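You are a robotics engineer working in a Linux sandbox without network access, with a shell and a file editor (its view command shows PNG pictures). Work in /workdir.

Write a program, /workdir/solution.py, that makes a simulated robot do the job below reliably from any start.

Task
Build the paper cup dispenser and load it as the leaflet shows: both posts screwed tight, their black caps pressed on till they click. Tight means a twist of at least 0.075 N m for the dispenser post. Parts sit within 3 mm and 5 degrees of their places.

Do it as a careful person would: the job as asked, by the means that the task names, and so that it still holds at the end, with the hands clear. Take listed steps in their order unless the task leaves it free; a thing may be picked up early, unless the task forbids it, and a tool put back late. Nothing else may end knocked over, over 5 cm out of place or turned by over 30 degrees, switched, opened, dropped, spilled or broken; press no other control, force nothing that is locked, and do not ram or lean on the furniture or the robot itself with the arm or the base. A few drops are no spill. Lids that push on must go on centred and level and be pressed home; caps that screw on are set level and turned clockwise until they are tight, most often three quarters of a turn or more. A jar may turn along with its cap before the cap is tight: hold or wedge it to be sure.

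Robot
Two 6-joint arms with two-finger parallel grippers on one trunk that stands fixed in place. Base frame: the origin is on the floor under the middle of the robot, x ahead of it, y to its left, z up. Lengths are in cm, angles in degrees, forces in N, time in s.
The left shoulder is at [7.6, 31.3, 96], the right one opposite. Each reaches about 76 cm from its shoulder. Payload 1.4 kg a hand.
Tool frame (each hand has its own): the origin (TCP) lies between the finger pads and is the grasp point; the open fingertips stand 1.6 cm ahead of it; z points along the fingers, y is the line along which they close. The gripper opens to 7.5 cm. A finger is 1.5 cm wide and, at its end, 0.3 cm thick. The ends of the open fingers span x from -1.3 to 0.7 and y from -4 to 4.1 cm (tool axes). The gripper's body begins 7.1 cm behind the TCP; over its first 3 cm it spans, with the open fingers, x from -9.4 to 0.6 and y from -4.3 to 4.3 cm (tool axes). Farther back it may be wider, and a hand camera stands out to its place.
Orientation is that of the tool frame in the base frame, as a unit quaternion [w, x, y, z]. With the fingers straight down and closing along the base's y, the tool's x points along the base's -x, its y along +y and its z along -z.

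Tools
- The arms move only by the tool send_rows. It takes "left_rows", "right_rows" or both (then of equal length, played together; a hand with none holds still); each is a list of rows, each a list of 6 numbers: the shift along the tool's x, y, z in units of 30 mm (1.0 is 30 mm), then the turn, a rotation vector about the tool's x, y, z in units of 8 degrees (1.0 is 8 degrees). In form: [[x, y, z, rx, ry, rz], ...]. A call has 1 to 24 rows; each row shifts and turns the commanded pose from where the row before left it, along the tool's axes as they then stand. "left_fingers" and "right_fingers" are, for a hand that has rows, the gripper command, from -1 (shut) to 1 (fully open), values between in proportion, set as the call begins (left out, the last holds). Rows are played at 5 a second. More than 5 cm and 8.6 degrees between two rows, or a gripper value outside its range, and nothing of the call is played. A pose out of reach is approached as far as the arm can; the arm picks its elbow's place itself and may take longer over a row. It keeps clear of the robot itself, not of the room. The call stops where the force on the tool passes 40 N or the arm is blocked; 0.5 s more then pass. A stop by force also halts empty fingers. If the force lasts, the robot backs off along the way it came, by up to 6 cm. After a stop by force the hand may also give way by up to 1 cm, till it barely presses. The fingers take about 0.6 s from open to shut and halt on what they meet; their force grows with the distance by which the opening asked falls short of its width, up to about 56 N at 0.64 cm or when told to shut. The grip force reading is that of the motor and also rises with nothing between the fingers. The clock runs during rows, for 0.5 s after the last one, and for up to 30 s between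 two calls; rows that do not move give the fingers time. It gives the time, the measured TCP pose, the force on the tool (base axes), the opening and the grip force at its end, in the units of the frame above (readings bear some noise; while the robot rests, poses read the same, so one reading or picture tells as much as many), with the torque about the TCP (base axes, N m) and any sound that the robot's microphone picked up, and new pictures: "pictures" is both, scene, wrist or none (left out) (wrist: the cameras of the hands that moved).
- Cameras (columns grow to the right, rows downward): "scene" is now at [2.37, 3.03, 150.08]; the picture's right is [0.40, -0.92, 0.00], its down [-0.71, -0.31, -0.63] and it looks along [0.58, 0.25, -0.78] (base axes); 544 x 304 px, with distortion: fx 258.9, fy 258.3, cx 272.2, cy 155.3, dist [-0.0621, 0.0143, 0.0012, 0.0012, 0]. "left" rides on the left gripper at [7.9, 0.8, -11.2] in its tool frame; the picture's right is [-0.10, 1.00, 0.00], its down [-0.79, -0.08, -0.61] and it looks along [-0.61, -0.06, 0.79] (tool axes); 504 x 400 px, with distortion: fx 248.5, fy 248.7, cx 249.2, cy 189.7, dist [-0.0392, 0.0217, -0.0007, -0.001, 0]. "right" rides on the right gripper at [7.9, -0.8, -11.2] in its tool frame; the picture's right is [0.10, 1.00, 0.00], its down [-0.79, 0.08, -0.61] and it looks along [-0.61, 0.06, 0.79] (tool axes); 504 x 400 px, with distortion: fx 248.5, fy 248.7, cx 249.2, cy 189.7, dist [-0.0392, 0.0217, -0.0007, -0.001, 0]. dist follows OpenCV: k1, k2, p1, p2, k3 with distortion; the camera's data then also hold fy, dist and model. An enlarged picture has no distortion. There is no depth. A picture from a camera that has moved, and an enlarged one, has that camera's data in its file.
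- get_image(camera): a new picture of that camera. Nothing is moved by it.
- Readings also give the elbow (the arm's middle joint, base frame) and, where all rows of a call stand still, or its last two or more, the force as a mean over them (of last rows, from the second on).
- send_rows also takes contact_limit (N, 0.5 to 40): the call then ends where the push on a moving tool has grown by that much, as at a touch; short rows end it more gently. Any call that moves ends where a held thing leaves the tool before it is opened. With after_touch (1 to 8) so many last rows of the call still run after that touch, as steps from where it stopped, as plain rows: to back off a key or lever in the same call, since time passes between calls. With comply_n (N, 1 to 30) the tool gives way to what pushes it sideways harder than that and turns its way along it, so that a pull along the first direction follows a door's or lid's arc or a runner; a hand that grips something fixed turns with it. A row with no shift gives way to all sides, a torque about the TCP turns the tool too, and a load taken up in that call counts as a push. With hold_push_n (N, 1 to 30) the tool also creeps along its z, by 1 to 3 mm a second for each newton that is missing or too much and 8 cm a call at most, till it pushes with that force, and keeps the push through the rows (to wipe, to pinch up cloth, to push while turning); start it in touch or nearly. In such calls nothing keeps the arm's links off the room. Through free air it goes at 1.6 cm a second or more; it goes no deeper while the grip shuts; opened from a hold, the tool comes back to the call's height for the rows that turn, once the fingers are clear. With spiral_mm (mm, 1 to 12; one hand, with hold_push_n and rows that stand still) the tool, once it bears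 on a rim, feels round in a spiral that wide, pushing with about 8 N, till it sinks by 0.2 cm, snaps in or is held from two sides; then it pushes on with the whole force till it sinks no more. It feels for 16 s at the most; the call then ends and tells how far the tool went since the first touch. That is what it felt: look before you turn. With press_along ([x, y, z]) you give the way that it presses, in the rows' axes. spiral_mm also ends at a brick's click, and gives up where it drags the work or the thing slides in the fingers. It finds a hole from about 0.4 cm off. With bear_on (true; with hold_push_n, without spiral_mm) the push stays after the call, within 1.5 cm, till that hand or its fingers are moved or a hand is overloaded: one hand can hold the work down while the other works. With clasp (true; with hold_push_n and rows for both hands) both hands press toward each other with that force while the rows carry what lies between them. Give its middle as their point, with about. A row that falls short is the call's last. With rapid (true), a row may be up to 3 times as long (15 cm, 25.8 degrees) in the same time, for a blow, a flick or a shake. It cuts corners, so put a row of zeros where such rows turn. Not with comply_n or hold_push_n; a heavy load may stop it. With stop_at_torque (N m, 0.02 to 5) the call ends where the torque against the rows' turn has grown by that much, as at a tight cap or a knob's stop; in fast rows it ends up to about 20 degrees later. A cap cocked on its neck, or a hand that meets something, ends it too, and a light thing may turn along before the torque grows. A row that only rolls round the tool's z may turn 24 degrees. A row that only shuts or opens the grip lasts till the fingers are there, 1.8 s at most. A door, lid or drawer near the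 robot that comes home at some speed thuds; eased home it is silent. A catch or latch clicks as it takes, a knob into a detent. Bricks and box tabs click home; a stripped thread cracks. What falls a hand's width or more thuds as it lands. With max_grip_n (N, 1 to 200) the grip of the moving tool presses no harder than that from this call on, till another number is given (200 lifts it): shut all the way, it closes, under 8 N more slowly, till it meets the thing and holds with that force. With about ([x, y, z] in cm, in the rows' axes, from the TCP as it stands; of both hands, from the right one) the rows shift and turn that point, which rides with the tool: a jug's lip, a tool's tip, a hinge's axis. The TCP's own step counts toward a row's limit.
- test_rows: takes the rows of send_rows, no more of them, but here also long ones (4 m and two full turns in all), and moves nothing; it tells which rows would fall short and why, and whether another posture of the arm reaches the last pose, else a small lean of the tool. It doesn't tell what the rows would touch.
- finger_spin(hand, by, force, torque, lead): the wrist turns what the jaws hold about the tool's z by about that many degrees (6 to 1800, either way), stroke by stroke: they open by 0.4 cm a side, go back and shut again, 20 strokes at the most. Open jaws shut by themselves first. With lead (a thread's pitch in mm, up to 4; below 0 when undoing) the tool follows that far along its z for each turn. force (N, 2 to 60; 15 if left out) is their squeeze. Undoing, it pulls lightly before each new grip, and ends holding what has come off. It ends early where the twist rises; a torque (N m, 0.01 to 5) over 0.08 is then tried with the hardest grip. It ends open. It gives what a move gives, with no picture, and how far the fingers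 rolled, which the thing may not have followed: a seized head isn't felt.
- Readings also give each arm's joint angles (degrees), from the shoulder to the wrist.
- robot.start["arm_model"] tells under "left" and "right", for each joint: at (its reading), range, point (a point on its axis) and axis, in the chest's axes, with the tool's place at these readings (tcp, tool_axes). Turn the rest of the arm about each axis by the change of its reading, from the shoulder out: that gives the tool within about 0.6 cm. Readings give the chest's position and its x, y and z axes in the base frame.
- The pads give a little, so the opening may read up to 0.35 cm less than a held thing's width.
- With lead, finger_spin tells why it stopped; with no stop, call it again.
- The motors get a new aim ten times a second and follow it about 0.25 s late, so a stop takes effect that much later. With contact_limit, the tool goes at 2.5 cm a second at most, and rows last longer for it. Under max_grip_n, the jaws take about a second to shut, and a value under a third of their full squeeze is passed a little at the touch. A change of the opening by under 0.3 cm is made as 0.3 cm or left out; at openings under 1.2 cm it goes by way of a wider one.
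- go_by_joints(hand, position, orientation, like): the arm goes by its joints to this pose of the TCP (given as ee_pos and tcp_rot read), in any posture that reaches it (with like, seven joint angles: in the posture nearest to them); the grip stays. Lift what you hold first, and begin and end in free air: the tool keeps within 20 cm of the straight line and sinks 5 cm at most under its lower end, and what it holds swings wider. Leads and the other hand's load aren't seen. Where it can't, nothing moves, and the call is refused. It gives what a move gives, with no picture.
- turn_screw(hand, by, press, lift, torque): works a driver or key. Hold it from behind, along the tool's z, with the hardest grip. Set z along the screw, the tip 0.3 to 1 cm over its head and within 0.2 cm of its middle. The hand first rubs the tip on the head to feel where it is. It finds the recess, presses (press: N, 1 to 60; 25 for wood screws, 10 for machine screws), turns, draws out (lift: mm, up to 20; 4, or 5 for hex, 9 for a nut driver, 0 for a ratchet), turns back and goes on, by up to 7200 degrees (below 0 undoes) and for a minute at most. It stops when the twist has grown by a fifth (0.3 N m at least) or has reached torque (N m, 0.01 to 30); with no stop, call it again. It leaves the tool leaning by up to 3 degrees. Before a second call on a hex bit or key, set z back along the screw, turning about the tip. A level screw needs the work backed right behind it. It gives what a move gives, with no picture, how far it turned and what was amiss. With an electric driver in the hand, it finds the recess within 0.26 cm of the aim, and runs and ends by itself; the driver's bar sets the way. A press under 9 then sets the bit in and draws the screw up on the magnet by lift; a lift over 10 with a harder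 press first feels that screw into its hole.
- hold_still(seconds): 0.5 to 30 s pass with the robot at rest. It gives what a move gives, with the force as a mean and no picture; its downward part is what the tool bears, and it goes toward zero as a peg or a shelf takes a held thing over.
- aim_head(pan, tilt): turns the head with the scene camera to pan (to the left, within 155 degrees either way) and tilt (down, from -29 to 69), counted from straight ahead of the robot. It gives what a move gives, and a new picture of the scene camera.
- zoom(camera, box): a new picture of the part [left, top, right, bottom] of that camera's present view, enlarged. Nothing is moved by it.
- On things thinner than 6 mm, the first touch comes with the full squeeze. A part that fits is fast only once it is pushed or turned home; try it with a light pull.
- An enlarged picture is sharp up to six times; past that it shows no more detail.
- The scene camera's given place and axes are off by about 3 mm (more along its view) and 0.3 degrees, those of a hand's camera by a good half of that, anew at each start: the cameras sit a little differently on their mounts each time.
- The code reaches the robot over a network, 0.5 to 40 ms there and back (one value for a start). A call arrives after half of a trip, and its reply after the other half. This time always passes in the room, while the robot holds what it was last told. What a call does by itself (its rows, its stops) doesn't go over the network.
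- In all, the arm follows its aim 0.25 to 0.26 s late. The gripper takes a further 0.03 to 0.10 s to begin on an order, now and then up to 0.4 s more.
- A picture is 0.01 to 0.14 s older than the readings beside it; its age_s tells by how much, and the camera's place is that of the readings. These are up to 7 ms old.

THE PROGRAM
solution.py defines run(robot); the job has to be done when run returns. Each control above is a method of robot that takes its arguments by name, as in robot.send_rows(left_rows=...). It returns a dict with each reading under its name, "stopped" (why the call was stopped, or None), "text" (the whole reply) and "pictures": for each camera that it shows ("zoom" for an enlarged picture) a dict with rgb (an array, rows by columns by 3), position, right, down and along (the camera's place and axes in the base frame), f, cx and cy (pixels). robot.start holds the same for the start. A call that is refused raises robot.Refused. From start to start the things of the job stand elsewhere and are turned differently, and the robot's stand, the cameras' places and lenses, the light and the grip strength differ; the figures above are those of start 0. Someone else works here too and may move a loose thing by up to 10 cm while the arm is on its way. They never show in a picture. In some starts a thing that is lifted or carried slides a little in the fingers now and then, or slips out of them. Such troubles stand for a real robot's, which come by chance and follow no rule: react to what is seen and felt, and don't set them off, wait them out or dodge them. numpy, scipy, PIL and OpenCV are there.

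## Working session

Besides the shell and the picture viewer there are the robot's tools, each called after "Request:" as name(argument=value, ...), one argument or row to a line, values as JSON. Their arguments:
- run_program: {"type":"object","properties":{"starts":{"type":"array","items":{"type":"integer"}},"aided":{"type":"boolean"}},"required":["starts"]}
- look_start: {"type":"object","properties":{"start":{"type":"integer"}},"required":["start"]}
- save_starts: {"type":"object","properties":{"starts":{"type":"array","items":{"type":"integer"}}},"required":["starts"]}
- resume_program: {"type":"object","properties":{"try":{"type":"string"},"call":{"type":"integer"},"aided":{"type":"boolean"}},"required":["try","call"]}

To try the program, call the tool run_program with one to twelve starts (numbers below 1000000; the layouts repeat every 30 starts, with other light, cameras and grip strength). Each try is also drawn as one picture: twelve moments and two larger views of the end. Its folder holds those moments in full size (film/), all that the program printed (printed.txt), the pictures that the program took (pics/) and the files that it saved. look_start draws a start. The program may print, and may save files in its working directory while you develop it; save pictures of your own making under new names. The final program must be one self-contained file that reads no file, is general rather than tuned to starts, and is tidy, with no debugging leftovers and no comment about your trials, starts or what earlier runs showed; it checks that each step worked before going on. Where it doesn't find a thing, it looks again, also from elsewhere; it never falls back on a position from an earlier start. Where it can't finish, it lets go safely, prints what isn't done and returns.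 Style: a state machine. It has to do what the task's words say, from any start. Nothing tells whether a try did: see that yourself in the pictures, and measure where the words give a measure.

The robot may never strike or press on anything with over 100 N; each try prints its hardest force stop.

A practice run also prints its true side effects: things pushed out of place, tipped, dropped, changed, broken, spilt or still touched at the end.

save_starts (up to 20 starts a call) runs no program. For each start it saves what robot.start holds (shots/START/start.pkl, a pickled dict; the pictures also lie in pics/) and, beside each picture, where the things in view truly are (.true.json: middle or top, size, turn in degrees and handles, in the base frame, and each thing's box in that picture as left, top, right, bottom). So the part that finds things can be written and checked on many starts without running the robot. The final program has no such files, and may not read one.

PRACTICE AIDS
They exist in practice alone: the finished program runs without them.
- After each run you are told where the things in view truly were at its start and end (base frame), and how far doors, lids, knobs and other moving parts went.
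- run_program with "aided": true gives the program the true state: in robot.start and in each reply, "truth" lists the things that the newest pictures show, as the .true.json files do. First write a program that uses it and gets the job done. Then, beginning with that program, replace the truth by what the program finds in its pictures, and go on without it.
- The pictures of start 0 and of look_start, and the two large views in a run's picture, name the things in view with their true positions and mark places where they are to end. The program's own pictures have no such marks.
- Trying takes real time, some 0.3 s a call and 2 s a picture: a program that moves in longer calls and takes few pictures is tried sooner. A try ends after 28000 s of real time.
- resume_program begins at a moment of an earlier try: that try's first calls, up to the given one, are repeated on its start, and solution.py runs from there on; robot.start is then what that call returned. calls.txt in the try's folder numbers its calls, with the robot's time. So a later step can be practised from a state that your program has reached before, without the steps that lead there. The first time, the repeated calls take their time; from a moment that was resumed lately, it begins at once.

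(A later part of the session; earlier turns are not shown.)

View /workdir/m2.png

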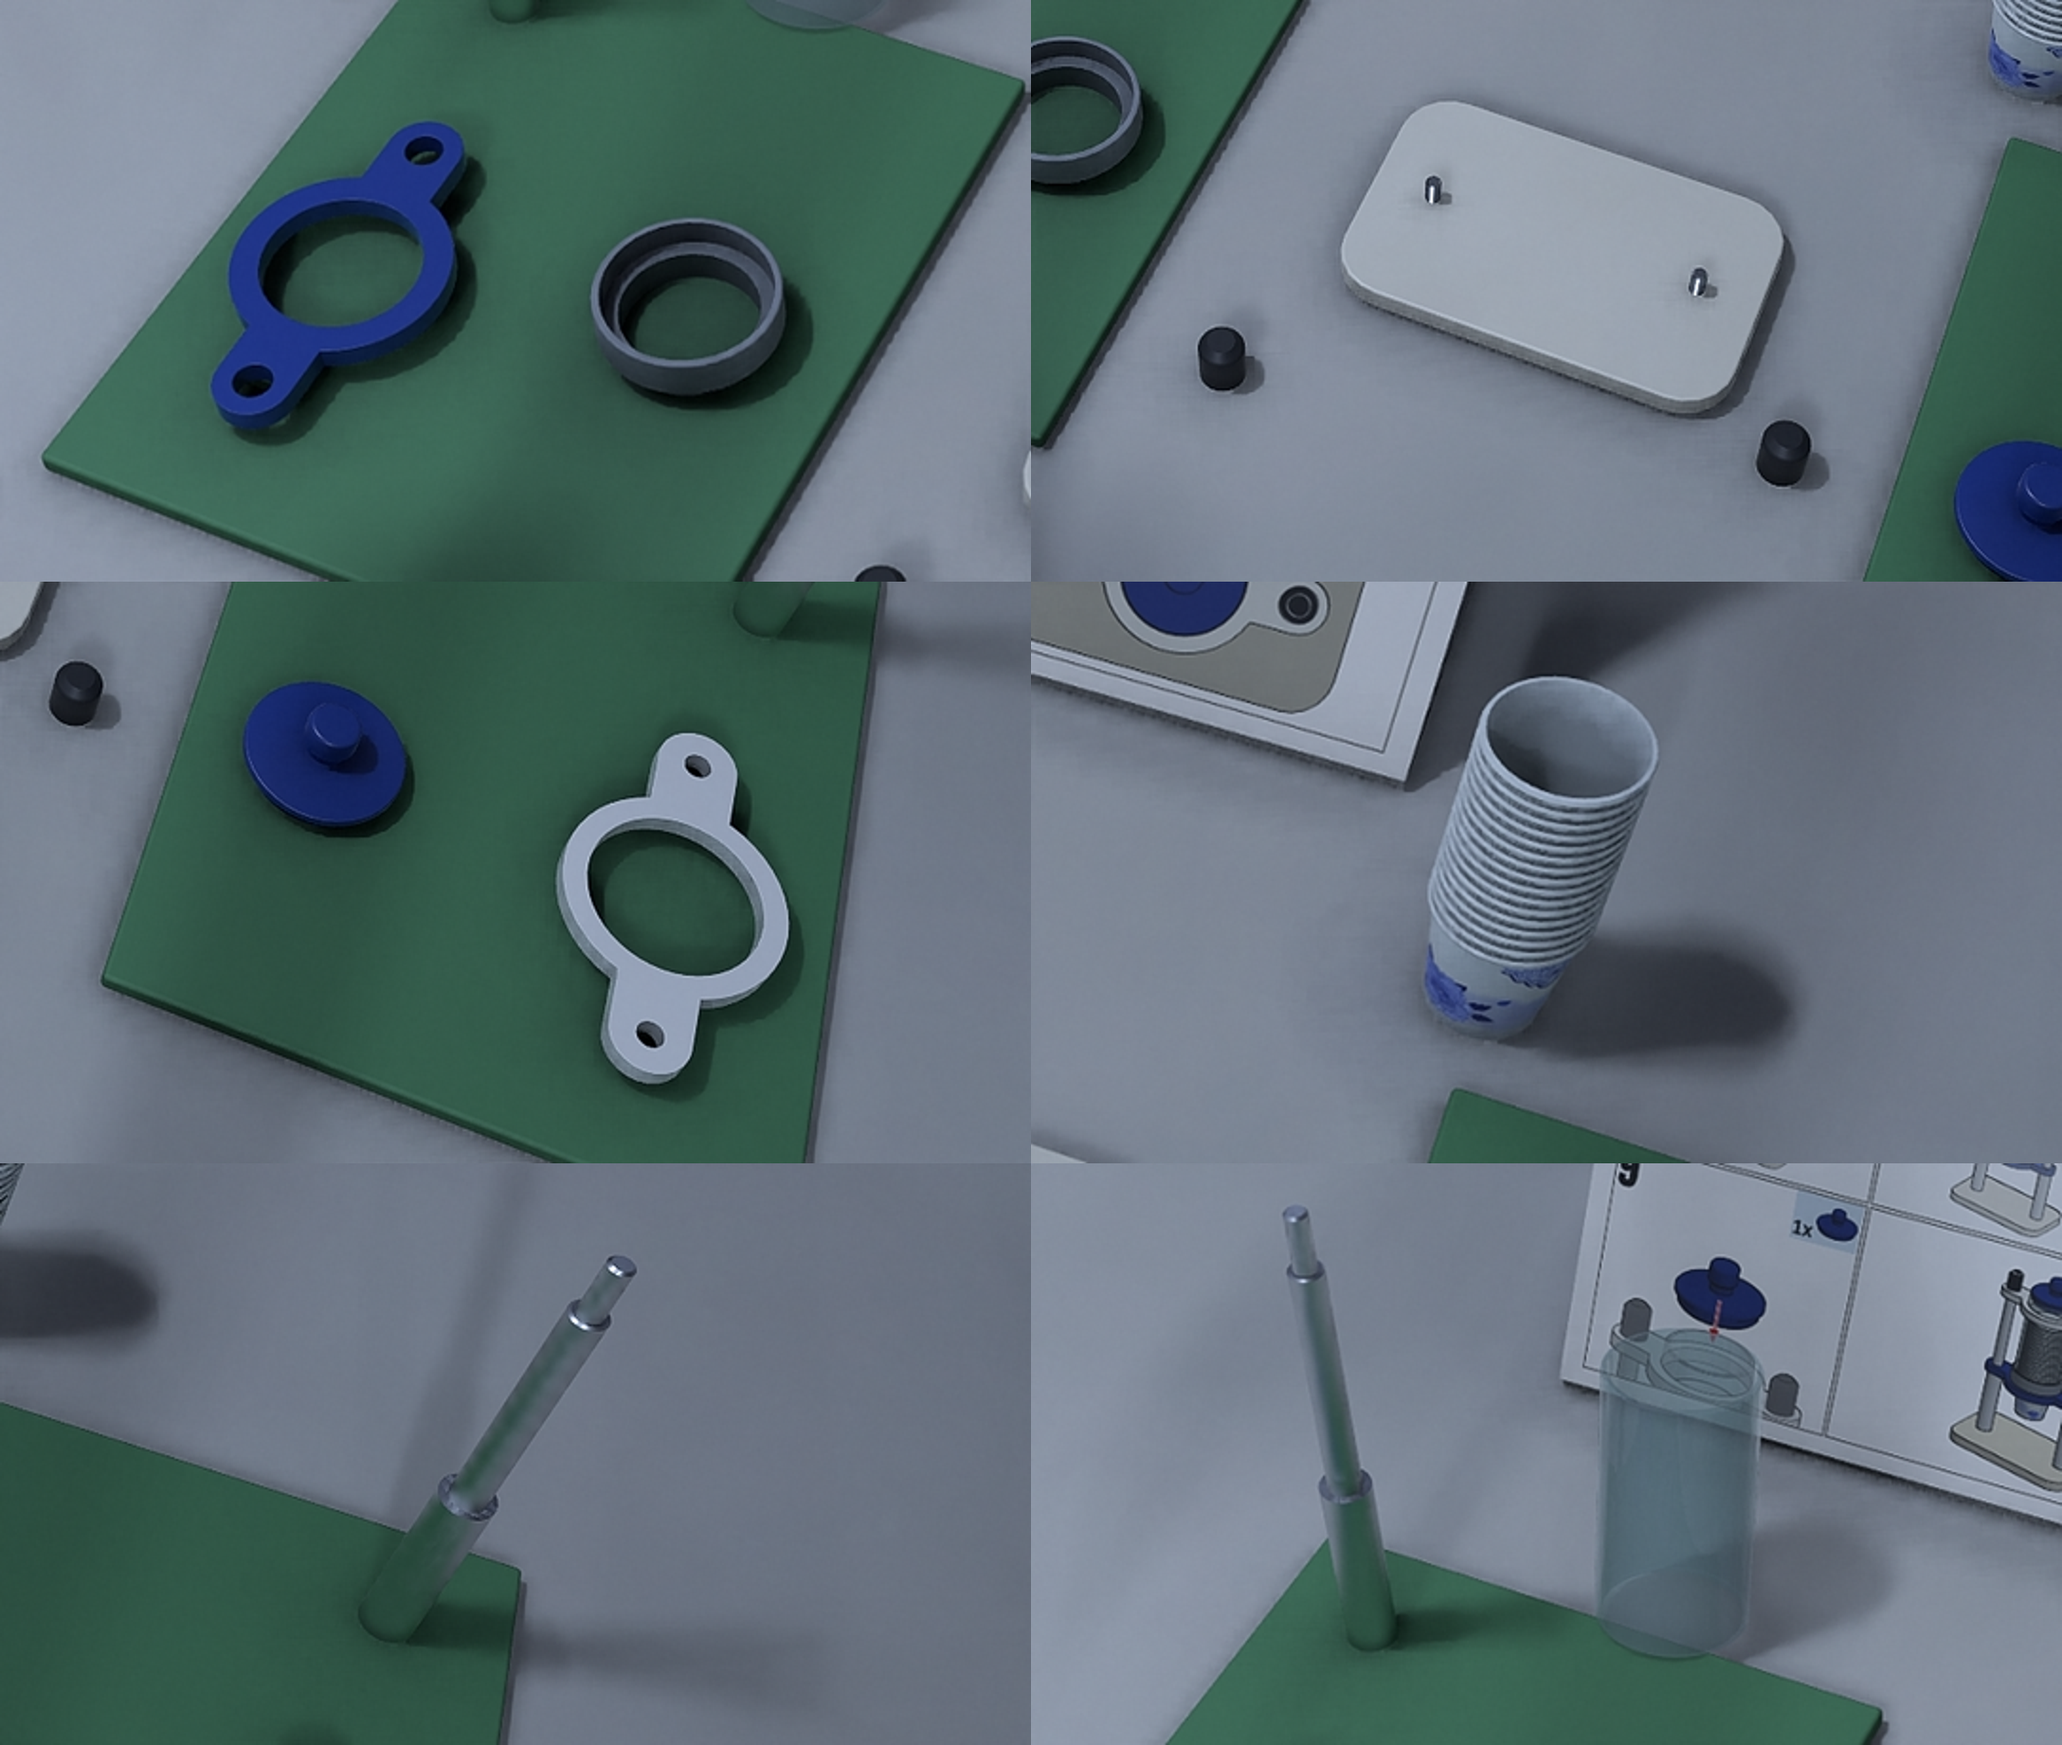

